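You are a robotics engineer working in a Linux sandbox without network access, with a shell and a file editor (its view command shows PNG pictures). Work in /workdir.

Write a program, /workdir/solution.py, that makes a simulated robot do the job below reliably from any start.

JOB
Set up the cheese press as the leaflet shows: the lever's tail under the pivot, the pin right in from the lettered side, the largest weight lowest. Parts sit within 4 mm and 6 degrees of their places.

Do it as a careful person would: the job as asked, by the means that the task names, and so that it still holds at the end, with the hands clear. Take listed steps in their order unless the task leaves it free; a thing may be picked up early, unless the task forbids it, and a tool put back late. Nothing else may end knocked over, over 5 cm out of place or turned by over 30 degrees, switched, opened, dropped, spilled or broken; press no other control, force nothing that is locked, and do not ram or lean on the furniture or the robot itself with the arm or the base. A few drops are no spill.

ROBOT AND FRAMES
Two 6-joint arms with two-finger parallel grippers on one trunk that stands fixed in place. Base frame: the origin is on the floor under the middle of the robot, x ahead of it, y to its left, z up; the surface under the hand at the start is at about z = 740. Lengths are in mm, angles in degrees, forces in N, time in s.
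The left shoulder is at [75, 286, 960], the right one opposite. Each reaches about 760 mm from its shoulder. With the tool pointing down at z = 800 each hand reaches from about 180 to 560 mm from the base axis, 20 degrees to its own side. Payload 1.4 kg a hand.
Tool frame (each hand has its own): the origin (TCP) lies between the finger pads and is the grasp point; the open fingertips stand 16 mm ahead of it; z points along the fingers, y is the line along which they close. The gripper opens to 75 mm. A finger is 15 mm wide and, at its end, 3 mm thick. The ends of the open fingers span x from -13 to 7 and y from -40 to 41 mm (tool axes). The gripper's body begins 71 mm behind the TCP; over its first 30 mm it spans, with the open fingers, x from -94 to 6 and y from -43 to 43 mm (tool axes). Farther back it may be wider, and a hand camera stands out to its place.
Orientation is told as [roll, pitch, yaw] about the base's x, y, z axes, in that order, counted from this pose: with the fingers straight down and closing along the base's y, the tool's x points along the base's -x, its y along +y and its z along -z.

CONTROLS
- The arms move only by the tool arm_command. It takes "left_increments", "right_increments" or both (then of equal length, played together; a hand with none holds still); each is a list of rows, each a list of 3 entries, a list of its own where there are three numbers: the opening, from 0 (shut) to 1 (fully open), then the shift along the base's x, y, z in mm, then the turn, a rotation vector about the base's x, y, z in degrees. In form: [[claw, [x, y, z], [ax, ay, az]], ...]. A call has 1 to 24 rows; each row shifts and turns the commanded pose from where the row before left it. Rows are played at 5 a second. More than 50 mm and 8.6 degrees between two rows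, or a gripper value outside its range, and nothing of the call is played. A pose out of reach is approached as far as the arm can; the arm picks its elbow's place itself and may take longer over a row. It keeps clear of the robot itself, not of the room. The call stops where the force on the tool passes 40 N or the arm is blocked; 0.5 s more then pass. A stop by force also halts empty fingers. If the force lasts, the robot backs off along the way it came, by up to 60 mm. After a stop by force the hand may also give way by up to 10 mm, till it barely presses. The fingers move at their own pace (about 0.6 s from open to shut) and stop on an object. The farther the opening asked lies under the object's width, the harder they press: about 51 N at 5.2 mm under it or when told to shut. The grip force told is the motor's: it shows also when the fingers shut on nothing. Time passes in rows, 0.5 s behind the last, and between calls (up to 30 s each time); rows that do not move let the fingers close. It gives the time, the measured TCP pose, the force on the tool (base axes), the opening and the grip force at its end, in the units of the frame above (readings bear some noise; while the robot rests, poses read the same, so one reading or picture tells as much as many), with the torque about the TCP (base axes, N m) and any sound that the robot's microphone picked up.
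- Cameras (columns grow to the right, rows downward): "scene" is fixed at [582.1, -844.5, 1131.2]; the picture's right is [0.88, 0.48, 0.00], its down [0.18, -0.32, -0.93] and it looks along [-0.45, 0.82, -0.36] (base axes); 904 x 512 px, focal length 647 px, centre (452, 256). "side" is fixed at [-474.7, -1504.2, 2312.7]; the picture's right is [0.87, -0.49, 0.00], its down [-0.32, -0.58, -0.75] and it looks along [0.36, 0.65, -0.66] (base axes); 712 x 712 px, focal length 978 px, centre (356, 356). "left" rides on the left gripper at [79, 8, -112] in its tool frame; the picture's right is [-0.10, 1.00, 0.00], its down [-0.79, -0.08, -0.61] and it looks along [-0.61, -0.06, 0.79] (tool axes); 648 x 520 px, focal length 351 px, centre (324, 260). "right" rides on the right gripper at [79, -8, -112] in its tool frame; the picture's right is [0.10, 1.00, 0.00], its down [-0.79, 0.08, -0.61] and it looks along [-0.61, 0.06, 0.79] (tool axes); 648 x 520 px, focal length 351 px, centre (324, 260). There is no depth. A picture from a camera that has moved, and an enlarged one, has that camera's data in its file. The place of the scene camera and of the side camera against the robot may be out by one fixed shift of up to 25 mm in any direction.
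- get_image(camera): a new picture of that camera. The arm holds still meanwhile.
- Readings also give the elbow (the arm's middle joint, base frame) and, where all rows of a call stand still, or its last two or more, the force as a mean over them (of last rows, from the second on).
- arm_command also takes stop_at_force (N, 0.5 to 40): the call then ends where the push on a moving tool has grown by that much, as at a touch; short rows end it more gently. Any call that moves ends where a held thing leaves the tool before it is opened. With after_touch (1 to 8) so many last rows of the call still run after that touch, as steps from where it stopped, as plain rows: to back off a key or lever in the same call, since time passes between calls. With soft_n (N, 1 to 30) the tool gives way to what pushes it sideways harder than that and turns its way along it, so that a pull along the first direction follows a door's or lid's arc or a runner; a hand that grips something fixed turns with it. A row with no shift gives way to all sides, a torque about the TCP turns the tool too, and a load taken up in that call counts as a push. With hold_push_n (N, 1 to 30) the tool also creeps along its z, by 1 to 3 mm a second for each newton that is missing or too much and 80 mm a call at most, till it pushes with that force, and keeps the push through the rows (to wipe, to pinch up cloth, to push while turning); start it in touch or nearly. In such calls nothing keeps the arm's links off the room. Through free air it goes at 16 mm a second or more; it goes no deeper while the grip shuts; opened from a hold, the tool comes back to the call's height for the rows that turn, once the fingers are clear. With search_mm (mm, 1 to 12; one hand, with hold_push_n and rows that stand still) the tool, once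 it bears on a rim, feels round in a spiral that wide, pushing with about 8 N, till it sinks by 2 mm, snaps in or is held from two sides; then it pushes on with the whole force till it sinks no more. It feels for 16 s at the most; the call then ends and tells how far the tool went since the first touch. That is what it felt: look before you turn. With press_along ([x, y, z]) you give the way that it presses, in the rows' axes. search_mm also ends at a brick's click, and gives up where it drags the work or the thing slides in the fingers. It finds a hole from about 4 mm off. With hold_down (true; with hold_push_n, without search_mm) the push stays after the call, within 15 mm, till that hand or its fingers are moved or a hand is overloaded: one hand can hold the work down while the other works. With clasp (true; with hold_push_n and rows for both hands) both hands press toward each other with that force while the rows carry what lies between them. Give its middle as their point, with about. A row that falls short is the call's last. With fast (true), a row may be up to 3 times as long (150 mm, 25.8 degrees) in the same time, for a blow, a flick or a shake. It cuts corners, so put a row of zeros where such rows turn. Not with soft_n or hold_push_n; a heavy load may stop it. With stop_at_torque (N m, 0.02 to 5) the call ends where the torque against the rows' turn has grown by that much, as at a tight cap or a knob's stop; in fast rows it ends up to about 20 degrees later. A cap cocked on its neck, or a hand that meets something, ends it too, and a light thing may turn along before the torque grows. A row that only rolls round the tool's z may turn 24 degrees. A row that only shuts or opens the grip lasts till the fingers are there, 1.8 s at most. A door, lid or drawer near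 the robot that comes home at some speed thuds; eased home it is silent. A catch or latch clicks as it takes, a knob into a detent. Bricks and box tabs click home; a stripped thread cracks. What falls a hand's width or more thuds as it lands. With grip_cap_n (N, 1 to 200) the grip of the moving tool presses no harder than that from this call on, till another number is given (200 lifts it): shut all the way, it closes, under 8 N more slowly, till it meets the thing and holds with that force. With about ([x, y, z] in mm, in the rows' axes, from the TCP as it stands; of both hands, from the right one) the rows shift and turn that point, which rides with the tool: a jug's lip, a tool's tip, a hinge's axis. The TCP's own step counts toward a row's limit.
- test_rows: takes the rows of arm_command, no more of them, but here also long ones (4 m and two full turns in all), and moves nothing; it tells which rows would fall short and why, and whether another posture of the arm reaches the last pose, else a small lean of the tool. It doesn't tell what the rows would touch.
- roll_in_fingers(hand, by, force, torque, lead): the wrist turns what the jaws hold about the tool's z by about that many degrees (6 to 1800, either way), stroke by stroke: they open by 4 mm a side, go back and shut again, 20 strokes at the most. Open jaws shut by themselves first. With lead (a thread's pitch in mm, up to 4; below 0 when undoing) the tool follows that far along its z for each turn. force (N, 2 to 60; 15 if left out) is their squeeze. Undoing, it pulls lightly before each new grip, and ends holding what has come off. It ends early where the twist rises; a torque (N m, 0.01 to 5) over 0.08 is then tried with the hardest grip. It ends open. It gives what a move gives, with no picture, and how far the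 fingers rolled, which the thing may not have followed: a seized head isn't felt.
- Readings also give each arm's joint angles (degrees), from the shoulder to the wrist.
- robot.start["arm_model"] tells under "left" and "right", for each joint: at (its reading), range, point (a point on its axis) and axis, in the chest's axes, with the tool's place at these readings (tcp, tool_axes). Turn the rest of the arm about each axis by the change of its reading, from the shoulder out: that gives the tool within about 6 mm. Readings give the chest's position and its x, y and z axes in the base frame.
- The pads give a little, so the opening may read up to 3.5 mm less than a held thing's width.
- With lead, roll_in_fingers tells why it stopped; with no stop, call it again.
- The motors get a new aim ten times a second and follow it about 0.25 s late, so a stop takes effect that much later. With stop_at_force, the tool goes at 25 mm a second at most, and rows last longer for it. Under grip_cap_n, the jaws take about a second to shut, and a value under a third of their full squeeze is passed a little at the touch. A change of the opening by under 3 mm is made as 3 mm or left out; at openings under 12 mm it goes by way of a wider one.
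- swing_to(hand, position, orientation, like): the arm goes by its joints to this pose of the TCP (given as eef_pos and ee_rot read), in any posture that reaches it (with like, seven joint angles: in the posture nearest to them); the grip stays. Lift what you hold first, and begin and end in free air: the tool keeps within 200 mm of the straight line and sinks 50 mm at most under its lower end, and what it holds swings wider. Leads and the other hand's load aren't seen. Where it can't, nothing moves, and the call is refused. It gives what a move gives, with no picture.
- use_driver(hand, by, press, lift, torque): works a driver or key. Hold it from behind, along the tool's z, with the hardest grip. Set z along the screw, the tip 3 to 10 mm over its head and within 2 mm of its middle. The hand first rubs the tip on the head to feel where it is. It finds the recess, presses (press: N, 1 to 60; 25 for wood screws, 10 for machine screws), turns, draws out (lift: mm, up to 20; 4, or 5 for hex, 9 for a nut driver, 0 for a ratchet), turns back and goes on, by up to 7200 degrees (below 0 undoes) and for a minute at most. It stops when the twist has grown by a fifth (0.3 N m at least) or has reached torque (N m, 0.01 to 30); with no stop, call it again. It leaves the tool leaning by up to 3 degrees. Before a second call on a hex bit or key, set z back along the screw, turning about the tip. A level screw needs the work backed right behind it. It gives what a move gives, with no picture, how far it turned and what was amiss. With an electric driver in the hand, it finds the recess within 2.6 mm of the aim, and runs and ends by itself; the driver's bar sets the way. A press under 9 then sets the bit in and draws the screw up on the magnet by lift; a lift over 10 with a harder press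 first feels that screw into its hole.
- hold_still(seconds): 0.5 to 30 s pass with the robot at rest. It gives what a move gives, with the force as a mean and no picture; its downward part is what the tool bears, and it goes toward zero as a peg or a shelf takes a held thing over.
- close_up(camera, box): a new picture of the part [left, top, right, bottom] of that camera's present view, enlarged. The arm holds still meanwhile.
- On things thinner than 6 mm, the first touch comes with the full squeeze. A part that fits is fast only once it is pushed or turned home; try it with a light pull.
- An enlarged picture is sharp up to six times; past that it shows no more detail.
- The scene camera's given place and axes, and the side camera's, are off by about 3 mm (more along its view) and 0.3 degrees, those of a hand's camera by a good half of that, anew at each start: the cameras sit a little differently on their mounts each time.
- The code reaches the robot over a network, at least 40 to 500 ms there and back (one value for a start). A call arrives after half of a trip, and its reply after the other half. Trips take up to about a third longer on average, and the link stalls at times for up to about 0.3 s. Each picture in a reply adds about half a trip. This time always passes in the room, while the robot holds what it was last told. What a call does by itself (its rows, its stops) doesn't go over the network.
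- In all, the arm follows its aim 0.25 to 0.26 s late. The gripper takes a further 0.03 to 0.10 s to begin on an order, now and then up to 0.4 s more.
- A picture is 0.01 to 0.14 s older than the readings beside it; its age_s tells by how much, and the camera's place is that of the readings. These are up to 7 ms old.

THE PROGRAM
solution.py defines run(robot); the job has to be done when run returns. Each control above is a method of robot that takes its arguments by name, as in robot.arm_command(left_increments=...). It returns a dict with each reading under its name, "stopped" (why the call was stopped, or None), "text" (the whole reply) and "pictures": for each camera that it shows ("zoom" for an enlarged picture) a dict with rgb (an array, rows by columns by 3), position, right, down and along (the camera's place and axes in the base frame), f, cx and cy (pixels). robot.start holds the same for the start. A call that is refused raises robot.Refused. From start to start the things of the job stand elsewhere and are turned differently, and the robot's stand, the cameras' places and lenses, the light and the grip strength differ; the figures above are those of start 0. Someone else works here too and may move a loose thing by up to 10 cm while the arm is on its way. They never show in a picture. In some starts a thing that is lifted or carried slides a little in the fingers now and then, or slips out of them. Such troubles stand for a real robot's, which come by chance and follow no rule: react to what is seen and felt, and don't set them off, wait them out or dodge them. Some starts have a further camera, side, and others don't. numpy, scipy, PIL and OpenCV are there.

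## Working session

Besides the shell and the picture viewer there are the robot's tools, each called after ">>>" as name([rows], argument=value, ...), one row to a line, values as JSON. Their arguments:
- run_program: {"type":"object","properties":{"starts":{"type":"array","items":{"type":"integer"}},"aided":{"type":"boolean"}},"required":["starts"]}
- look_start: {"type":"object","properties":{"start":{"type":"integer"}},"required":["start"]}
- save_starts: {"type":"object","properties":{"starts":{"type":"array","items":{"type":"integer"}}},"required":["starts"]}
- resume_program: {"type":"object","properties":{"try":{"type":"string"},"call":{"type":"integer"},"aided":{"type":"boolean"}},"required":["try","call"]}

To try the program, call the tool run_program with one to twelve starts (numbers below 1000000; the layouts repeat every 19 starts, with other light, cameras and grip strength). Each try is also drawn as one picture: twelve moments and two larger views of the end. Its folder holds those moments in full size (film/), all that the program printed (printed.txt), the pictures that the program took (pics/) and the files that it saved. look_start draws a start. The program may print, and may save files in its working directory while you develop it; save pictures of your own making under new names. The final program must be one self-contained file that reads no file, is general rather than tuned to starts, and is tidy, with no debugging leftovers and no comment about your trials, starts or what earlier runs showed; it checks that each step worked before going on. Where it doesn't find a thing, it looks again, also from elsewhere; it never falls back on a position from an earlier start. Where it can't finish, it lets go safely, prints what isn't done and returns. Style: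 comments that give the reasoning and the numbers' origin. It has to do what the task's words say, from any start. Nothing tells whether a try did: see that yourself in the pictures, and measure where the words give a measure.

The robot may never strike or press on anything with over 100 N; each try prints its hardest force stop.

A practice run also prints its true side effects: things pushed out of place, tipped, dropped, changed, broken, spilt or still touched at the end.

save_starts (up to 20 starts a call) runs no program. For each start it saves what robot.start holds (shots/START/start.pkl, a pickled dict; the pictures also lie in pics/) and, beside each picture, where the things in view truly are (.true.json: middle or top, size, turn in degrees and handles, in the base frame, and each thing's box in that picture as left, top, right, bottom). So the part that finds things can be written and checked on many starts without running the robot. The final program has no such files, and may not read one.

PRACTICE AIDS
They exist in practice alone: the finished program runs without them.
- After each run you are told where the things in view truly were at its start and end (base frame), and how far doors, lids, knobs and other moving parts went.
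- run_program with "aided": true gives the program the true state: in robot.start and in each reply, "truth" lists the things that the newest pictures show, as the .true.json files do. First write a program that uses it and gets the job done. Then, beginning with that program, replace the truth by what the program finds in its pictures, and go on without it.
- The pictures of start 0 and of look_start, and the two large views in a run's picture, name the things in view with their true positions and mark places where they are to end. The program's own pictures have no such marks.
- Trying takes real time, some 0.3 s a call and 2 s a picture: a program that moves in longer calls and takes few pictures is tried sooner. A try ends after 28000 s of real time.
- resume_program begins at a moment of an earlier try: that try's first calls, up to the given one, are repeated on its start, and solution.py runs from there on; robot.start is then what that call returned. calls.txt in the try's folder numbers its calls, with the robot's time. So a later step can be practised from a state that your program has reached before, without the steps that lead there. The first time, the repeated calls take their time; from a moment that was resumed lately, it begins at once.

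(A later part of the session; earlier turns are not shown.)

```bash
cd /workdir; cat src/d_view.py src/e_belief.py
```

```text
# ---------------------------------------------------------------------------------------- pictures

def thinned(rows, count):
    """At most so many rows, evenly chosen."""
    return rows[np.linspace(0, len(rows) - 1, min(count, len(rows))).astype(int)]


def hidden(points, eye, solids):
    """Which points the solids (shape, pose, margin) hide from the eye."""
    result = np.zeros(len(points), bool)
    for shape, pose, margin in solids:
        middle, rays = apply(pose, shape.middle) - eye, unit(points - eye)
        near = ~result & (norm(np.cross(rays, middle)) < shape.radius + margin)
        if near.any():
            into = inv(pose)
            result[near] = shape.hides(apply(into, points[near]), apply(into, eye), margin)
    return result


class View:
    """A picture, with the posture that the arms had when it was taken.  Points are in camera axes."""
    FAINT = 1.5     # a slope of so many Lab units a pixel counts as half an edge; grain stays under 1

    def __init__(self, camera, picture, posture, cast=1.0):
        self.camera, self.posture = camera + ' camera', posture
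        self.focal, self.centre = picture['f'], np.array([picture['cx'], picture['cy']]) - 0.5
        self.lab = cv2.cvtColor(np.float32(picture['rgb'] / cast / 255).clip(0, 1), cv2.COLOR_RGB2Lab)
        self.size = np.array(self.lab.shape[1::-1])

    def project(self, points):
        return points[..., :2] * (self.focal / np.maximum(points[..., 2:], 1)) + self.centre

    def shows(self, points):
        pixels = self.project(points)
        return (points[..., 2] > 30) & ((pixels > 3) & (pixels < self.size - 4)).all(-1)

    @staticmethod
    def read(image, pixels, border=cv2.BORDER_CONSTANT):
        """The image's values at rows of pixels."""
        pixels = pixels.astype(np.float32)
        return np.concatenate([cv2.remap(image, pixels[i:i + 30000], None, cv2.INTER_LINEAR, borderMode=border)
                               for i in range(0, len(pixels), 30000)])

    @lru_cache(maxsize=4)
    def smooth(self, blur):
        """The picture blurred, with hue counting for more than shade."""
        return cv2.GaussianBlur(self.lab * np.float32([1, 1.5, 1.5]), (0, 0), blur)

    @lru_cache(maxsize=12)
    def field(self, blur):
        """Edge direction as cosine and sine of its double angle, of length 1 at a clear edge."""
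        image = self.smooth(0.6 * blur)
        u, v = cv2.Sobel(image, -1, 1, 0) / 8, cv2.Sobel(image, -1, 0, 1) / 8
        power = (u * u + v * v).sum(2, keepdims=True) + self.FAINT ** 2 * min(1, 2.5 / blur) ** 2
        field = np.dstack([(u * u - v * v).sum(2), (2 * u * v).sum(2)]) / power
        return cv2.GaussianBlur(field, (0, 0), 0.5 * blur)

    @lru_cache(maxsize=9)
    def colour(self, name):
        """1 where the picture has the thing's colour."""
        return cv2.inRange(cv2.GaussianBlur(self.lab, (0, 0), 1), *zip(*COLOURS[name])) / np.float32(255)

    def edge_near(self, pixels, normals, reach):
        """Offset along each normal of the nearest clear edge, and its clearness from 0 to 1."""
        blur = max(0.7, round(reach / 4, 1))
        steps = np.linspace(-reach, reach, 21)
        along, across = normals[:, None, ::-1] * [blur, -blur], normals[:, None] * blur
        line = pixels[:, None] + steps[:, None] * normals[:, None]
        rise = sum(sign * self.read(self.smooth(blur), line + sign * across + k * along, cv2.BORDER_REPLICATE)
                   for sign in (1, -1) for k in (-2, 0, 2))
        rise = norm(rise) / 3
        before, at, after = rise[:, :-2], rise[:, 1:-1], rise[:, 2:]
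        clear = ((at >= before) & (at > after)) * at ** 2 / (at ** 2 + (4 * self.FAINT) ** 2)
        best = np.arange(len(at)), (clear * np.exp(-2 * (steps[1:-1] / reach) ** 2)).argmax(1)
        vertex = 0.5 * (before - after)[best] / np.minimum((before - 2 * at + after)[best], -1e-6)
        return steps[1:-1][best[1]] + reach / 10 * vertex.clip(-1, 1), clear[best]


class Outline:
    """The edges and the skin of a shape that a picture shows, at a pose in camera axes."""

    def __init__(self, view, shape, pose, solids=(), count=400):
        edges = shape.edges_from(inv(pose)[:3, 3])
        points, tangents = apply(pose, edges[:, :3]), edges[:, 3:6] @ pose[:3, :3].T
        strides = view.project(points + shape.FINE * tangents) - view.project(points)
        length = np.cumsum(norm(strides) * view.shows(points))
        self.spacing = max(3.0, length[-1] / count)
        keep = np.flatnonzero(np.diff(length // self.spacing, prepend=0))
        eye, itself = np.zeros(3), (shape, pose, -0.3)
        keep = keep[~hidden(points[keep], eye, [itself, *solids])]
        self.points, self.weights = points[keep], edges[keep, 6]
        self.across = self.weights * (abs(edges[keep, 3]) < 0.7)    # of the edges that do not run along x
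        self.normals = unit(strides[keep, ::-1] * [-1, 1])
        self.doubled = np.c_[self.normals[:, 0] ** 2 - self.normals[:, 1] ** 2, 2 * self.normals.prod(1)]
        self.length = self.spacing * self.weights.sum()     # in pixels
        skin = apply(pose, thinned(shape.paint, count // 2))
        skin = skin[~hidden(skin, eye, [itself])]
        self.skin = skin[view.shows(skin) & ~hidden(skin, eye, solids)]
        self.share = len(self.skin) / max(len(skin), 1)     # so much of the shape is in plain view
        self.view, self.origin = view, pose[:3, 3]

    def reach(self):
        """How far the edges spread across the line of sight; their size in the picture tells their distance."""
        middle = self.points.mean(0)
        return norm(np.cross(self.points - middle, unit(middle))).max()

    def slopes(self, points):
        """How the pixels of points move with a shift and a turn of the shape: (n, 2, 6)."""
        x, y, z = points.T
        pinhole = np.moveaxis([[1 / z, 0 * z, -x / z ** 2], [0 * z, 1 / z, -y / z ** 2]], 2, 0) * self.view.focal
        return np.dstack([pinhole, np.radians(np.cross((points - self.origin)[:, None], pinhole))])

    def normal_slopes(self):
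        return np.einsum('ni,nij->nj', self.normals, self.slopes(self.points))

    def edge_score(self, pixels, blur, mask=None):
        """From -1 to 1: how well the edges, put at each row of pixels, lie along those of the picture."""
        blur = 2 ** (round(2 * np.log2(max(blur, 1))) / 2)      # in half octaves, so that fields can be reused
        field, weights = self.view.read(self.view.field(blur), pixels), self.weights / self.weights.sum()
        if mask is None:
            return field.reshape(len(pixels), -1) @ (self.doubled * weights[:, None]).ravel()
        seen = self.view.read(mask, pixels)
        return (np.einsum('pnk,nk->pn', field, self.doubled) * seen) @ weights / np.sqrt(np.maximum(seen @ weights, 0.2))


class Fit:
    """A thing's pose in camera axes, fitted to a picture from a guess with a covariance."""
    LEAST = 40      # pixels of edge that a fit needs

    def __init__(self, view, name, guess, cov, solids):
        self.view, self.name, self.solids = view, name, solids
        self.pose, self.quality = guess, 0.0
        self.shape = solids_shape(name, view)
        if self.search(cov) and self.refine(guess, np.linalg.inv(cov)):
            self.judge()

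    def trace(self, count):
        self.outline = Outline(self.view, self.shape, self.pose, self.solids, count)
        self.length, self.share = self.outline.length, self.outline.share
        return self.length > self.LEAST

    def search(self, cov):
        """Try poses at random, then ever closer round the best ones in an ever sharper picture."""
        if not self.trace(300):
            return False
        view, outline, random = self.view, self.outline, np.random.default_rng(0)
        root = np.linalg.cholesky(cov)
        _, spreads, axes = np.linalg.svd(outline.normal_slopes() @ root, full_matrices=False)
        spreads, root = spreads / np.sqrt(len(outline.points)), root @ axes.T
        skin = thinned(outline.skin, 30)
        points = np.vstack([outline.points, skin])
        pixels, slopes = view.project(points), (outline.slopes(points) @ root).reshape(-1, len(spreads))
        blur, n = np.clip(spreads[0] / 2.5, 1.4, 8), len(outline.points)
        tries = 1.4 * random.normal(size=(int(np.clip(150 * np.prod(1 + spreads / blur), 400, 5000)), len(spreads)))
        for blur in np.maximum(blur / 1.6 ** np.arange(2 + int(np.log(blur / 1.4) / np.log(1.6))), 1.4):
            moved = pixels + (tries @ slopes.T).reshape(len(tries), -1, 2)
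            score = outline.edge_score(moved[:, :n], blur) - 0.004 * (tries ** 2).sum(1)
            if len(skin):
                score += 0.2 * view.read(view.colour(self.name), moved[:, n:]).mean(1)
            best = tries[np.argsort(-score)[:25]]
            jitter = random.normal(size=(24, *best.shape)) * np.minimum(0.6, 0.5 * blur / (spreads + 1e-9))
            tries = np.vstack([best, *(best + jitter)])
        self.pose = nudged(self.pose, root @ best[0])
        return True

    def refine(self, guess, stiffness):
        """Pull the outline onto the nearest edges; keep the equations for the filter."""
        for reach in (4, 3, 2.5, 2.5):
            if not self.trace(500):
                return False
            outline = self.outline
            # Edges are found to half a pixel, and the models are true to 0.25 mm.
            noise = np.hypot(0.5, 0.25 * self.view.focal / np.median(outline.points[:, 2]))
            reach *= max(1, noise / 0.8)
            offsets, clear = self.view.edge_near(self.view.project(outline.points), outline.normals, reach)
            weights = outline.weights * clear / (1 + (2.5 * offsets / reach) ** 2) ** 2
            # Neighbours along an edge err alike, so all points together count as 40 at the most.
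            weights = np.sqrt(weights / (1 + weights.sum() / 40))[:, None] / noise
            rows = np.linalg.qr(weights * np.c_[outline.normal_slopes(), offsets], mode='r')
            self.slopes, self.offsets, self.at = rows[:6, :6], rows[:6, 6], self.pose
            pull = self.slopes.T @ self.offsets - stiffness @ difference(guess, self.pose)
            self.pose = nudged(self.pose, np.linalg.solve(self.slopes.T @ self.slopes + stiffness, pull))
        self.met = clear * np.exp(-(offsets / (2 * noise)) ** 2)
        return True

    def judge(self):
        view, outline = self.view, self.outline
        self.edges = np.average(self.met, weights=outline.weights)
        self.aligned = outline.edge_score(view.project(outline.points)[None], 1.4)[0]
        self.colour = view.read(view.colour(self.name), view.project(outline.skin)[None]).mean() if len(outline.skin) > 4 else 0.5
        self.quality = (self.edges + self.aligned) / 2 * min(1, 0.6 + self.colour)

    def telling(self):
        """The lever's bar fits anywhere along itself and either way round; only its spike and its ends tell."""
        across = self.outline.across
        return self.name != 'lever' or across.sum() * self.outline.spacing > 100 and self.met @ across > 0.45 * across.sum()


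def solids_shape(name, view):
    return hand_shape(view.posture[name][1]) if name in HANDS else SHAPES[name]


# ------------------------------------------------------------------------------------------ belief

def tool_pose(reading, hand):
    turn = Rotation.from_euler('xyz', reading[hand + '_ee_rot'], degrees=True).as_matrix()
    return frame(reading[hand + '_eef_pos'], turn @ DOWN)


def camera_pose(picture):
    return frame(picture['position'], np.transpose([picture['right'], picture['down'], picture['along']]))


def cast_of(start, camera):
    """How strongly a camera shows red, green and blue, told by the grey bodies of the hands."""
    picture, body = start['pictures'][camera], Shape().box([-60, -25, -95], [0, 25, -70]).skin
    view = View(camera, picture, None)
    points = np.vstack([apply(inv(camera_pose(picture)) @ tool_pose(start, hand), body)
                        for hand in HANDS if camera in (hand, 'scene')])
    if view.shows(points).sum() < 100:
        return 1.0
    greys = view.read(picture['rgb'], view.project(points[view.shows(points)])[None])[0] + 1.0
    return np.median(greys / greys.mean(1, keepdims=True), 0)


def spread(shift, turn):
    """Covariance of a pose from the standard deviations (one or three) of its shift and its turn."""
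    return np.diag(np.r_[np.ones(3) * shift, np.ones(3) * turn] ** 2)


class Belief:
    """A Kalman filter over a tree of poses: things, tools and cameras, each given against its parent.

    A tool hangs on its arm's root by the joint readings, which are off by an offset and by a sag that
    grows with the load's lever.  What these two do not explain is the tool's own small pose.
    """
    WOBBLE = spread(1.0, 0.25)  # what was left when such a model was fitted to pictures of the kit
    GATE = 45.0                 # chi-square of up to six values; past it a measurement is no mere noise

    def __init__(self, start):
        self.chest = frame(start['chest position'], np.transpose(start['chest axes']))
        self.chains = {hand: Chain(start['arm_model'][hand], self.chest) for hand in HANDS}
        self.posture = self.posture_of(start)
        self.mean, self.parent, self.slot, self.cov = {}, {}, {}, np.zeros((0, 0))
        # Spreads follow the task's figures for the cameras and the readings.
        self.set('scene camera', camera_pose(start['pictures']['scene']), spread(15, 0.3))
        for hand, side in HANDS.items():
            self.set(hand + ' root', frame(), spread(6, 0.3))
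            self.set(hand + ' offsets', np.zeros(6), spread(1.2, 3))
            self.set(hand + ' sag', np.zeros(6), spread(0.5, 0.5))
            self.set(hand, frame(), self.WOBBLE)
            mount = inv(tool_pose(start, hand)) @ camera_pose(start['pictures'][hand])
            self.set(hand + ' camera', mount, spread(1.8, 0.2), hand)
            # The tool's place is read about right in the middle of the work, whatever the offsets are.
            middle = frame([400, 300 * side, 880], DOWN)
            twists = self.jacobian(hand, self.chains[hand].solve(middle)[0])
            moves = twists[:3] + np.cross(twists[3:].T, middle[:3, 3]).T
            root = self.slot[hand + ' root'][:3]
            moves[:, root] = 0
            self.transform(root, np.eye(len(self.cov))[root] - moves)

    def posture_of(self, reading):
        """Joint angles and opening of each arm; the pose is read more finely than the joints are."""
        return {hand: (self.chains[hand].solve(tool_pose(reading, hand))[0], reading[hand + '_opening'])
                for hand in HANDS}

    def assume(self, posture):
        """Take up a new posture.

        A tool's own small pose is forgotten over some 15 degrees of joint travel, and a part of it
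        (the 0.3 mm of noise in the readings) with any move.
        """
        for hand in HANDS:
            travel = np.abs(posture[hand][0] - self.posture[hand][0]).max()
            kept = 0.95 * np.exp(-travel / 15) if travel > 0.005 else 1.0
            self.mean[hand] = between(frame(), self.mean[hand], kept)
            self.transform(self.slot[hand], kept * np.eye(len(self.cov))[self.slot[hand]])
            self.loosen(hand, (1 - kept ** 2) * self.WOBBLE)
        self.posture = posture

    def set(self, node, mean, cov, parent=None):
        """Enter a node anew, unrelated to the others."""
        if node not in self.slot:
            self.slot[node] = len(self.cov) + np.arange(6)
            self.cov = block_diag(self.cov, cov)
        self.cov[self.slot[node]] = self.cov[:, self.slot[node]] = 0
        self.mean[node], self.parent[node] = mean, parent
        self.loosen(node, cov)

    def loosen(self, node, cov, about=None):
        """Add doubt to a node's pose; its turn is about the node's origin, or about this point of its parent."""
        if about is not None:
            lever = twist_map(about - self.mean[node][:3, 3], np.eye(3))
            lever[3:, 3:] = np.eye(3)
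            cov = lever @ cov @ lever.T
        self.cov[np.ix_(self.slot[node], self.slot[node])] += cov

    def transform(self, slots, rows):
        """Make these errors linear functions of all errors."""
        self.cov[slots] = rows @ self.cov
        self.cov[:, slots] = self.cov @ rows.T

    def copy(self):
        twin = copy.copy(self)
        twin.mean, twin.parent, twin.slot, twin.cov = dict(self.mean), dict(self.parent), dict(self.slot), self.cov.copy()
        return twin

    def things(self):
        return [name for name in self.mean if name in SHAPES]

    def levers(self, hand, joints):
        """The lever of a load at the tool about each joint, in units of 400 mm."""
        points, axes = self.chains[hand].lines(joints)
        return (np.cross(self.chains[hand].tool(joints)[..., None, :3, 3] - points, -Z) * axes).sum(-1) / 400

    def bent(self, hand, joints):
        """The true joint angles for these readings."""
        return joints + self.mean[hand + ' offsets'] + self.mean[hand + ' sag'] * self.levers(hand, joints)

    def flange(self, hand, joints=None):
        joints = self.posture[hand][0] if joints is None else joints
        return self.mean[hand + ' root'] @ self.chains[hand].tool(self.bent(hand, joints))

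    def joints_for(self, hand, poses):
        """The joint readings at which the tool truly has these poses, and the reach to spare."""
        true, spare = self.chains[hand].solve(inv(self.mean[hand + ' root']) @ poses @ inv(self.mean[hand]))
        joints = true - self.mean[hand + ' offsets']
        return joints + true - self.bent(hand, joints), spare

    def parent_pose(self, node):
        return self.flange(node) if node in HANDS else self.pose(self.parent[node])

    def pose(self, node):
        return frame() if node is None else self.parent_pose(node) @ self.mean[node]

    def jacobian(self, node, joints=None):
        """Maps the errors of all nodes to this node's twist about the origin."""
        if node is None:
            return np.zeros((6, len(self.cov)))
        if node in HANDS:
            joints = self.posture[node][0] if joints is None else joints
            parent, root = self.flange(node, joints), self.mean[node + ' root']
            points, axes = self.chains[node].lines(self.bent(node, joints))
            points, axes = apply(root, points), np.radians(axes @ root[:3, :3].T)
            twists = self.jacobian(node + ' root')
            twists[:, self.slot[node + ' offsets']] = np.c_[np.cross(points, axes), axes].T
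            twists[:, self.slot[node + ' sag']] = twists[:, self.slot[node + ' offsets']] * self.levers(node, joints)
        else:
            parent, twists = self.parent_pose(node), self.jacobian(self.parent[node])
        twists[:, self.slot[node]] = twist_map(apply(parent, self.mean[node][:3, 3]), parent[:3, :3])
        return twists

    def relative(self, node, other):
        """A node's pose in another's axes, and the map from all errors to its shift and turn there."""
        pose, base = self.pose(node), self.pose(other)
        twists = self.jacobian(node) - self.jacobian(other)
        return inv(base) @ pose, np.linalg.solve(twist_map(pose[:3, 3], base[:3, :3]), twists)

    def attach(self, node, parent):
        """From now on the node moves with this parent."""
        self.mean[node], rows = self.relative(node, parent)
        self.parent[node] = parent
        self.transform(self.slot[node], rows)

    def relabel(self, node, likeness):
        """Turn a node's axes by one of its symmetries; what rests on it stays where it is."""
        children = [child for child in self.parent if self.parent[child] == node]
        for child in children:
            self.attach(child, None)
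        self.mean[node] = self.mean[node] @ likeness
        for child in children:
            self.attach(child, node)

    def update(self, node, other, at, slopes, offsets, noise):
        """Take in: slopes @ (the node's pose in the other's axes, less `at`) = offsets.  False if unlikely."""
        before = self.mean
        for rounds in range(3):
            pose, rows = self.relative(node, other)
            rows = slopes @ rows
            miss = offsets - slopes @ difference(at, pose) + (rows @ step if rounds else 0)
            weight = np.linalg.inv(rows @ self.cov @ rows.T + noise)
            gain = self.cov @ rows.T @ weight
            step = gain @ miss
            self.mean = {key: (nudged if mean.ndim == 2 else np.add)(mean, step[self.slot[key]])
                         for key, mean in before.items()}
        self.surprise = miss @ weight @ miss
        if self.surprise > self.GATE:
            self.mean = before
            return False
        self.cov = self.cov - gain @ rows @ self.cov
        self.cov = (self.cov + self.cov.T) / 2
        return True

    def observe(self, fit):
        """Take in a fit.  Its edges share errors of light and model, which more edges do not lessen."""
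        distance = norm(fit.at[:3, 3])
        sight = unit(fit.at[:3, 3])
        floor = spread(0.1 + 0.2 * distance / fit.view.focal, np.degrees(0.25 / fit.shape.radius))
        floor[:3, :3] += np.outer(sight, sight) * (0.2 * distance / fit.outline.reach()) ** 2
        noise = np.eye(6) + fit.slopes @ floor @ fit.slopes.T
        return self.update(fit.name, fit.view.camera, fit.at, fit.slopes, fit.offsets, noise)

    def constrain(self, node, other, pose, shift, turn):
        """Take in that the node has this pose in the other's axes, within these standard deviations."""
        return self.update(node, other, pose, np.eye(6), np.zeros(6), spread(shift, turn))
```

```bash
cd /workdir; cp -r src src_bak11; cat dev/t76.py; echo ------; cat dev/t79.py; echo -----; cat dev/surveys.txt; echo ----; cat dev/t64.py; cat build.py
```

```text
"""t76.py RUN...: offline survey with the merit of every find"""
from replay import *
M={}
def find(s,name,views,searches,*a,**k):
    t=time.process_time(); r=_find(s,name,views,searches,*a,**k); m=0
    if r:
        tw=s.copy(); m=sum(tw.support(v,name,.15) for v in views); 
    M[name]=m,time.process_time()-t
    return r
_find=World.find; World.find=find
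for run in sys.argv[1:]:
    r=Replay(run); j=Job(r); j.go_to=lambda hand,*a,**k: j.world.assume(j.world.posture_of(r.arm_command())); j.park=lambda h: j.world.assume(j.world.posture_of(r.arm_command()))
    M.clear(); t=time.process_time(); j.survey(); w=j.world; out=[]
    T=dict(truths(r.start['truth']),**r.T)
    for n in w.things():
        if n in T and n!='base':
            e=(w.relative(n,'base')[0]-inv(T['base'])@T[n])[:3,3]
            if norm(e)>(15 if n=='leaflet' else 4.5) or tilt_of(w.pose(n))>5: out.append('%s %s t%.0f'%(n,e,tilt_of(w.pose(n))))
    print(run[4:].replace('start',''),'%.0fs'%(time.process_time()-t),' '.join('%s%.0f'%(n[:2] if 'board' not in n else n[0]+'B',10*m) for n,(m,_) in M.items()),j.lost or '','; '.join(out),flush=True)
    pickle.dump((w.mean,w.parent,w.slot,w.cov,w.posture),open(f'/tmp/sv_{run}.pkl','wb'))
------
"""t79.py name RUN...: fits at the true pose in the survey pictures (uses /tmp/sv_RUN.pkl)"""
from replay import *
N=sys.argv[1].replace('_',' '); ims=[]; L=[]
for run in sys.argv[2:]:
    r=Replay(run); j=Job(r); w=j.world; V=[]
    for k,cam in enumerate(['right']*4+['left']*4+['scene']):
        w.assume(w.posture_of(r.arm_command())); V.append(j.picture(cam))
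    w.mean,w.parent,w.slot,w.cov,w.posture=pickle.load(open(f'/tmp/sv_{run}.pkl','rb')); T=dict(truths(r.start['truth']),**r.T)
    w.set(N,w.pose('right board')@inv(T['right board'])@T[N] if abs(wrap(yaw_of(w.pose('right board'))-yaw_of(T['right board'])))<90 else w.pose('right board')@spin(180)@inv(T['right board'])@T[N],spread(1.5,2)); o=[]
    for k,v in enumerate(V):
        w.assume(v.posture); f=w.fit(v,N)
        if f.quality:
            o.append('%d:q%.2f e%.2f a%.2f c%.2f sh%.2f l%.0f'%(k+1,f.quality,f.edges,f.aligned,f.colour,f.share,f.length))
            if k in(0,1,2,8):
                rgb=(cv2.cvtColor(v.lab,cv2.COLOR_Lab2RGB)*255).astype(np.uint8); c=(v.project(apply(f.pose,SHAPES[N].middle))*3).astype(int)+120
                ims.append(np.pad(overlay(w,v,rgb,3,[N],{N:f}),((120,120),(120,120),(0,0)),'constant')[max(0,c[1]-120):c[1]+120,max(0,c[0]-120):c[0]+120]); L.append(run[-3:]+':%d'%(k+1))
    print(run,' | '.join(o))
mont([cv2.resize(i,(240,240)) for i in ims if i.size],7,240,labels=L)
-----
023_start0 023_start1 023_start10 023_start12 023_start13 023_start14 023_start15 023_start16 023_start17 023_start2 023_start4 023_start7 024_start22 024_start24 024_start25 024_start27 024_start28 024_start30 024_start31 024_start37 025_start100 025_start101 025_start102 025_start103 025_start104 025_start105 025_start106 025_start107 025_start108 025_start109 025_start110 025_start111  021_start3 021_start5 021_start6 022_start8 021_start11
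----
from replay import *
r=Replay(sys.argv[1]); j=Job(r); j.go_to=lambda hand,*a,**k: j.world.assume(j.world.posture_of(r.arm_command())); j.park=lambda h: j.world.assume(j.world.posture_of(r.arm_command()))
N=sys.argv[2].replace('_',' ')
os=World.support
def support(s,view,name,least,first=False):
    if name!=N: return os(s,view,name,least,first)
    s.assume(view.posture); fit=s.fit(view,name); p=s.pose(name)[:3,3]
    m=os(s,view,name,least,first)
    if m or fit.quality>.45: print('  ' if not first else '',IDX.get(id(view)),p,'tilt %.0f'%tilt_of(s.pose(name)),'q %.2f'%fit.quality,'e %.2f a %.2f c %.2f'%(fit.edges,fit.aligned,fit.colour) if fit.quality else '','sh %.2f len %.0f m %.2f'%(fit.share,fit.length,m))
    return m
World.support=support; IDX={}
op=Job.picture
def picture(s,c): v=op(s,c); IDX[id(v)]=len(IDX)+1; return v
Job.picture=picture
j.survey(); print(j.world.pose(N)[:3,3], r.T[N][:3,3], j.world.pose('leaflet')[:3,3],r.T.get('leaflet'))
import glob,sys
"""python3 build.py [extra.py ...] : joins src/*.py (and extras) into solution.py and dev/core.py"""
src=''.join(open(f).read() for f in sorted(glob.glob('/workdir/src/*.py')))
open('/workdir/dev/core.py','w').write(src)
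open('/workdir/solution.py','w').write((src+''.join('\n\n'+open(f).read() for f in sys.argv[1:])).rstrip()+'\n')
```

```bash
cd /workdir; cat src/b_models.py; cat dev/dv.py
```

```text
# ------------------------------------------------------------------------------------------ models
# All sizes of the kit and of the hand were measured in enlarged pictures.  A thing's origin is the
# middle of its foot, unless its function says otherwise.

def rectangle(x0, x1, y, z):
    return [[x0, -y, z], [x1, -y, z], [x1, y, z], [x0, y, z]]


def base_shape():
    """Origin on the table under the mold's axis; x runs along the lever, the lettered side is -y."""
    s = Shape().box([-109.7, -75, 0], [210.8, 75, 21], 12)
    s.path(rectangle(-109.7, 210.8, 75, 20.8), closed=True).path(rectangle(-109.7, 210.6, 74.8, 0), 0.3, True)
    # The post: its slot is 18 wide, begins at z = 127 and has a back wall at x = -98.
    s.box([-110, -24.5, 22], [-70, 24.5, 127], 10).box([-110, -9, 127], [-98, 9, 185], 10)
    s.box([-110, -24.5, 127], [-70, -9, 185], 10).box([-110, 9, 127], [-70, 24.5, 185], 10)
    half = [(-110, 24.5), (-70, 24.5), (-70, 9), (-98, 9)]
    s.path([[x, y, 185] for x, y in half] + [[x, -y, 185] for x, y in half[::-1]], closed=True)
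    s.path([[-70, -9, 127], [-70, 9, 127]])
    pivot = frame([-83, 0, 168.5]) @ ALONG_Y
    s.tube(0, 5, -26.5, 26.5, pivot).side(5, -9, 5, 9, pivot)
    for sign in (1, -1):
        s.ring(5, sign * 26.3, 1.0, pivot)
        for x, y in half[:3]:
            s.path([[x, sign * y, 22], [x, sign * y, 185]], 1.0 if y > 9 else 0.5)
        for x in (-47.4, 47.4):
            peg = frame([x, sign * 47.4, 0])
            s.tube(0, 4, 22, 31, peg).side(4, 22, 4, 30.5, peg).ring(4, 22, 0.5, peg).ring(3.7, 30.4, 0.5, peg)
    return s


def pan_shape():
    s = Shape().drum(59, 62.1, 3.7, 18.7).tube(0, 59.5, 0, 4.5)
    return s.ring(59.1, 18.4).ring(58.9, 4.5, 0.3)


def plate_shape():
    s = Shape().drum(0, 57.4, 1.5, 5.8).drum(48, 50.9, 5.9, 21)
    return s.ring(48.2, 20.6, 0.6).ring(47.8, 5.9, 0.3)


def mold_shape():
    """The curd fills it up to z = 45."""
    s = Shape().drum(42.8, 46.5, 1, 68.6, 0.6).tube(0, 44, 0, 45)
    return s.ring(42.7, 67.4, 0.5)


def follower_shape():
    return Shape().drum(0, 42, 0.6, 12.1).drum(11.3, 20, 12.3, 36.2).ring(11.2, 34.8).ring(12.8, 36.2, 0.3)


def plunger_shape():
    """The lever passes along x; the holes lie along y at z = 62."""
    s = Shape().drum(0, 11, 0, 38).box([-13.7, -17, 38], [13.7, 17, 50])
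    s.box([-13.7, -17, 50], [13.7, -8.7, 76]).box([-13.7, 8.7, 50], [13.7, 17, 76])
    half = [(17, 38), (17, 76), (8.7, 76), (8.7, 50)]
    fork = half + [(-y, z) for y, z in half[::-1]]
    for x in (-13.7, 13.7):
        s.path([[x, y, z] for y, z in fork], closed=True)
    for y, z in fork:
        s.path([[-13.7, y, z], [13.7, y, z]])
    for y in (-17, -8.7, 8.7, 17):
        s.ring(4.0, y, 1.5, frame([0, 0, 62]) @ ALONG_Y)
    return s


def lever_shape():
    """Origin under its hole, x from the tail to the spike.  Its long edges weigh less: they fit either way round."""
    profile = [(195, 0), (195, 24), (-93.3, 24), (-97, 20), (-97, 0)]
    s = Shape().box([-93.3, -8, 0], [195, 8, 24]).hull([[x, y, z] for x, z in profile[2:] + [(-92, 0)] for y in (-8, 8)])
    for x, z in profile[:4]:
        s.path([[x, -8, z], [x, 8, z]], 1.0 if x > 0 else 0.6)
    for y in (-8, 8):
        for (x0, z0), (x1, z1), weight in zip(profile, profile[1:] + profile[:1], (1.0, 0.4, 0.6, 0.8, 0.25)):
            s.path([[x0, y, z0], [x1, y, z1]], weight)
        s.ring(4.3, y, 1.5, frame([0, 0, 12]) @ ALONG_Y)
    spike = frame([SPIKE, 0, 0])
    s.drum(0, 15, 24, 26, 0, spike).tube(0, 4, 26, 72, spike).side(4, 26, 4, 72, spike)
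    return s.ring(2.2, 74, 0.6, spike)


def pin_shape():
    """Origin on its axis under the head, x towards the tip.  The head's flats face z, and its ends are bevelled."""
    a = np.radians(np.arange(0, 360, 60))
    rings = [np.c_[np.full(6, x), r * np.cos(a), r * np.sin(a)]
             for x, r in ((-18, 9.6), (0, 9.6), (-17.2, 10.4), (-0.8, 10.4))]
    s = Shape().hull(np.vstack(rings)).path(rings[0], closed=True).path(rings[1], closed=True)
    for p, q in zip(*rings[2:]):
        s.path([p, q])
    s.skin = np.vstack([s.skin] + [rings[2] * [0, 0.99, 0.99] + x * X for x in (-15, -12, -9, -6, -3)])
    s.paint = s.skin[24:]   # the shank is of steel
    s.tube(0, 3.4, 0, 37, ALONG_X).tube(0, 1.4, 37, 42, ALONG_X).ring(1.4, 42, 1.5, ALONG_X)
    return s.side(3.4, 0, 3.4, 37, ALONG_X).side(3.4, 37, 1.4, 42, ALONG_X)


def weight_shape(radius):
    return Shape().drum(4.5, radius, 0, 14).ring(4.5, 12.5).ring(5.7, 14, 0.5)


def board_shape():
    s = Shape().box([-110, -150, 0], [110, 150, 10], 20)
    return s.path(rectangle(-110, 110, 150, 9.7), closed=True).path(rectangle(-110, 110, 150, 0.3), 0.3, True)


def holder_shape():
    """The ring on the right parts board that the plunger may stand in."""
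    return Shape().drum(12, 20, 0, 14).ring(12, 14)


def leaflet_shape():
    """Origin under the middle of the sheet's lower edge; the sheet leans back along x."""
    sheet = np.array([[0, -210, 4], [0, 210, 4], [151, 210, 264], [151, -210, 264]], float)
    s = Shape().hull(np.vstack([sheet, [[193, y, 0] for y in (-210, 0, 210)]])).path(sheet, closed=True)
    s.paint = np.array([[151 * h, y, 5 + 260 * h] for h in spaced(0.03, 0.97, 0.08) for y in spaced(-203, 203, 30)])
    return s


@lru_cache(maxsize=8)
def hand_shape(opening):
    """What the hand hides and shows, in the tool frame; a finger is a thin triangle with its back towards -x."""
    s = Shape().box([-100, -45, -100], [10, 45, -64], 40).tube(0, 32, -190, -100, frame([-45, 0, 0]))
    back = [(5.3, 0, 15.8), (-5.6, 0, 15.8), (-19, 0, 0.3), (-29.2, 0, -16), (-42, 0, -35.7)]
    side = [(5.3, 3.2, 13.8), (6.8, 5.6, -7.7), (7.4, 7, -15.7), (9.8, 17.8, -47.7)]
    waist = [back[3], side[2], (7.4, 0, -16), (-29.2, 3, -16)]
    root = [(10, 0, -64), (10, 22.5, -62), (-60, 0, -64), (-60, 22, -64)]
    for sign in (1, -1):
        tip, middle, end, back_edge, side_edge = ((np.array(corners) + Y * opening / 2) * [1, sign, 1]
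                                                  for corners in (back[:3] + side[:2], waist, root, back, side))
        s.hull(np.vstack([tip, middle])).hull(np.vstack([middle, end])).path(back_edge).path(side_edge)
    return s


def hand_balls(opening, side):
    """The hand with its camera as balls (x, y, z, radius) in the tool frame."""
    balls = []
    for z in (14.2, 11, 7, 2, -3, -9, -16, -24, -33, -43, -55):
        half = np.interp(-z, [-14, 8, 16, 55], [1.6, 2.8, 3.5, 11])
        back = np.interp(-z, [-15.8, -0.3, 16, 29, 40, 45], [-6, -19.5, -32, -50, -72, -96])
        front = np.interp(-z, [-14, 55], [5.3, 10])
        for x in spaced(back + half, front - half, max(5, 2 * half)):
            balls += [(x, sign * (opening / 2 + half), z, half) for sign in (1, -1)]
    balls += [(x, y, -80, 18) for x in (-90, -63, -37, -10) for y in (-33, 0, 33)]
    balls += [(-45, 0, z, 33) for z in (-115, -145, -175)] + [(-90, 0, -110, 20)]
    balls += [(x, 4 * side, -125, 8) for x in (0, 15, 30, 45, 60, 72)] + [(89, 9 * side, -123, 18)]
    return np.array(balls, float)


SPIKE = 170.0   # the spike's place along the lever
WEIGHTS = {'large weight': 29.0, 'medium weight': 24.0, 'small weight': 19.0}
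SHAPES = {'base': base_shape(), 'pan': pan_shape(), 'plate': plate_shape(), 'mold': mold_shape(),
          'follower': follower_shape(), 'plunger': plunger_shape(), 'lever': lever_shape(), 'pin': pin_shape(),
          **{name: weight_shape(radius) for name, radius in WEIGHTS.items()},
          'left board': board_shape(), 'right board': board_shape(), 'holder': holder_shape(),
          'leaflet': leaflet_shape()}
ROUND = ('pan', 'plate', 'mold', 'follower', 'holder', *WEIGHTS)
FLOORS = {'left board': (-110, 110, 150, 10), 'right board': (-110, 110, 150, 10), 'base': (-110, 210, 75, 22)}
# The blocks on the parts boards that the lever and the pin lie on or between, in the axes of those two.
RESTS = {'lever': Shape().box([-60, -17, 0], [-40, 17, 8]).box([100, -17, 0], [120, 17, 8]),
         'pin': Shape().box([21, -12, -9], [29, 12, -3.5])}
# The beam with the mast and the feet of both arms on it, in the chest's axes.  The beam is drawn 22 mm
# too large, because the robot's own guard keeps the hands that far from it.
TRUNK = Shape().box([-162, -472, -182], [162, 472, -73], 200).tube(0, 35, -95, 520)
TRUNK.tube(0, 55, -95, 40, frame([60, 300, 0])).tube(0, 55, -95, 40, frame([60, -300, 0]))

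# Colours as ranges of CIE L, a, b once a camera's cast is taken out, wide enough for shade and for
# what a thing reflects.  The table (a about -6) falls into none of them.
WOOD, GREY = ((25, 100), (-5, 14), (9, 45)), ((30, 100), (-4, 6), (-9, 16))
IRON, BROWN = ((8, 80), (-3.5, 5), (-9, 9)), ((12, 88), (5, 45), (5, 55))
BLUE, BRASS = ((8, 80), (-12, 25), (-70, -11)), ((20, 100), (-18, 18), (30, 95))
ANY = ((0, 100), (-128, 128), (-128, 128))
COLOURS = {'base': WOOD, 'pan': GREY, 'plate': BLUE, 'mold': GREY, 'follower': BROWN, 'plunger': WOOD,
           'lever': BROWN, 'pin': BRASS, **{name: IRON for name in WEIGHTS}, 'left board': WOOD,
           'right board': WOOD, 'holder': BROWN, 'leaflet': GREY, 'left': ANY, 'right': ANY}


from core import *
import pickle,time,sys
from mont import mont
NAMES={'cheese press base':'base','whey pan':'pan','draining plate':'plate','cheese mold':'mold','curd follower':'follower','forked plunger':'plunger','press lever':'lever','plunger pin':'pin','large iron weight':'large weight','medium iron weight':'medium weight','small iron weight':'small weight','cheese press leaflet':'leaflet'}
def truths(truth):
    P={}
    for t in truth:
        n=NAMES.get(t['name'])
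        if t['name'].endswith('parts board'): n='right board' if t['size'][2]>20 else 'left board'
        if n=='pin': P[n]=frame(t['centre'],[0,0,t['yaw']+90])@frame([-12,0,0])
        elif n=='leaflet': P[n]=frame(t['centre'],[0,0,t['yaw']+90])@frame([-96.5,0,-t['size'][2]/2])
        elif n: P[n]=frame(t['centre'],[0,0,t['yaw']])@frame([{'base':-50,'lever':-49}.get(n,0),0,-t['size'][2]/2])
    return P
def overlay(w,view,rgb,scale=1,names=None,fits=None):
    w=w.copy(); w.assume(view.posture)
    im=cv2.resize(rgb,None,fx=scale,fy=scale,interpolation=cv2.INTER_CUBIC); cam=inv(w.pose(view.camera))
    for n in names or w.things():
        pose=fits[n].pose if fits and n in fits else cam@w.pose(n)
        o=Outline(view,solids_shape(n,view),pose,w.solids(view,n))
        for u in (view.project(o.points)+.5)*scale-.5: cv2.circle(im,(int(u[0]*16),int(u[1]*16)),10,(255,0,0),-1,cv2.LINE_AA,4)
    return im
def load(path):
    L=pickle.load(open(path,'rb')); st=L[0][1]; w=World(st); V=[]; P=truths(st['truth'])
    for e in L:
        if e[0]=='pic':
            v=View(e[1],e[3],w.posture_of(e[4])); v.rgb=e[3]['rgb']; V.append(v)
    for e in L:
        if e[0]=='pic': P.update(truths(e[5]['truth']))
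    S={}
    for c in ('right','left','scene'):
        S[c]=View(c,st['pictures'][c],w.posture_of(st)); S[c].rgb=st['pictures'][c]['rgb']
    return w,V,S,P
def records(run):
    out=[]
    with open(f'/workdir/runs/{run}/rec.pkl','rb') as f:
        while True:
            try: out.append(pickle.load(f))
            except (EOFError,pickle.UnpicklingError): return out
def at_look(R,n):
    """world as it was before look n, the view, and the truth"""
    w=World(R[0][1]); st=next(r for r in R if r[0]=='state' and r[1]==n); vars(w).update(copy.deepcopy(st[2]))
    r=next(r for r in R if r[0]=='pic' and r[1]==n); p=dict(r[3]); p['rgb']=cv2.imdecode(p['rgb'],-1)
    v=View(r[2]['camera'],p,w.posture,cast_of(R[0][1],r[2]['camera'])); v.rgb=p['rgb']
    return w,v,r[4]
```

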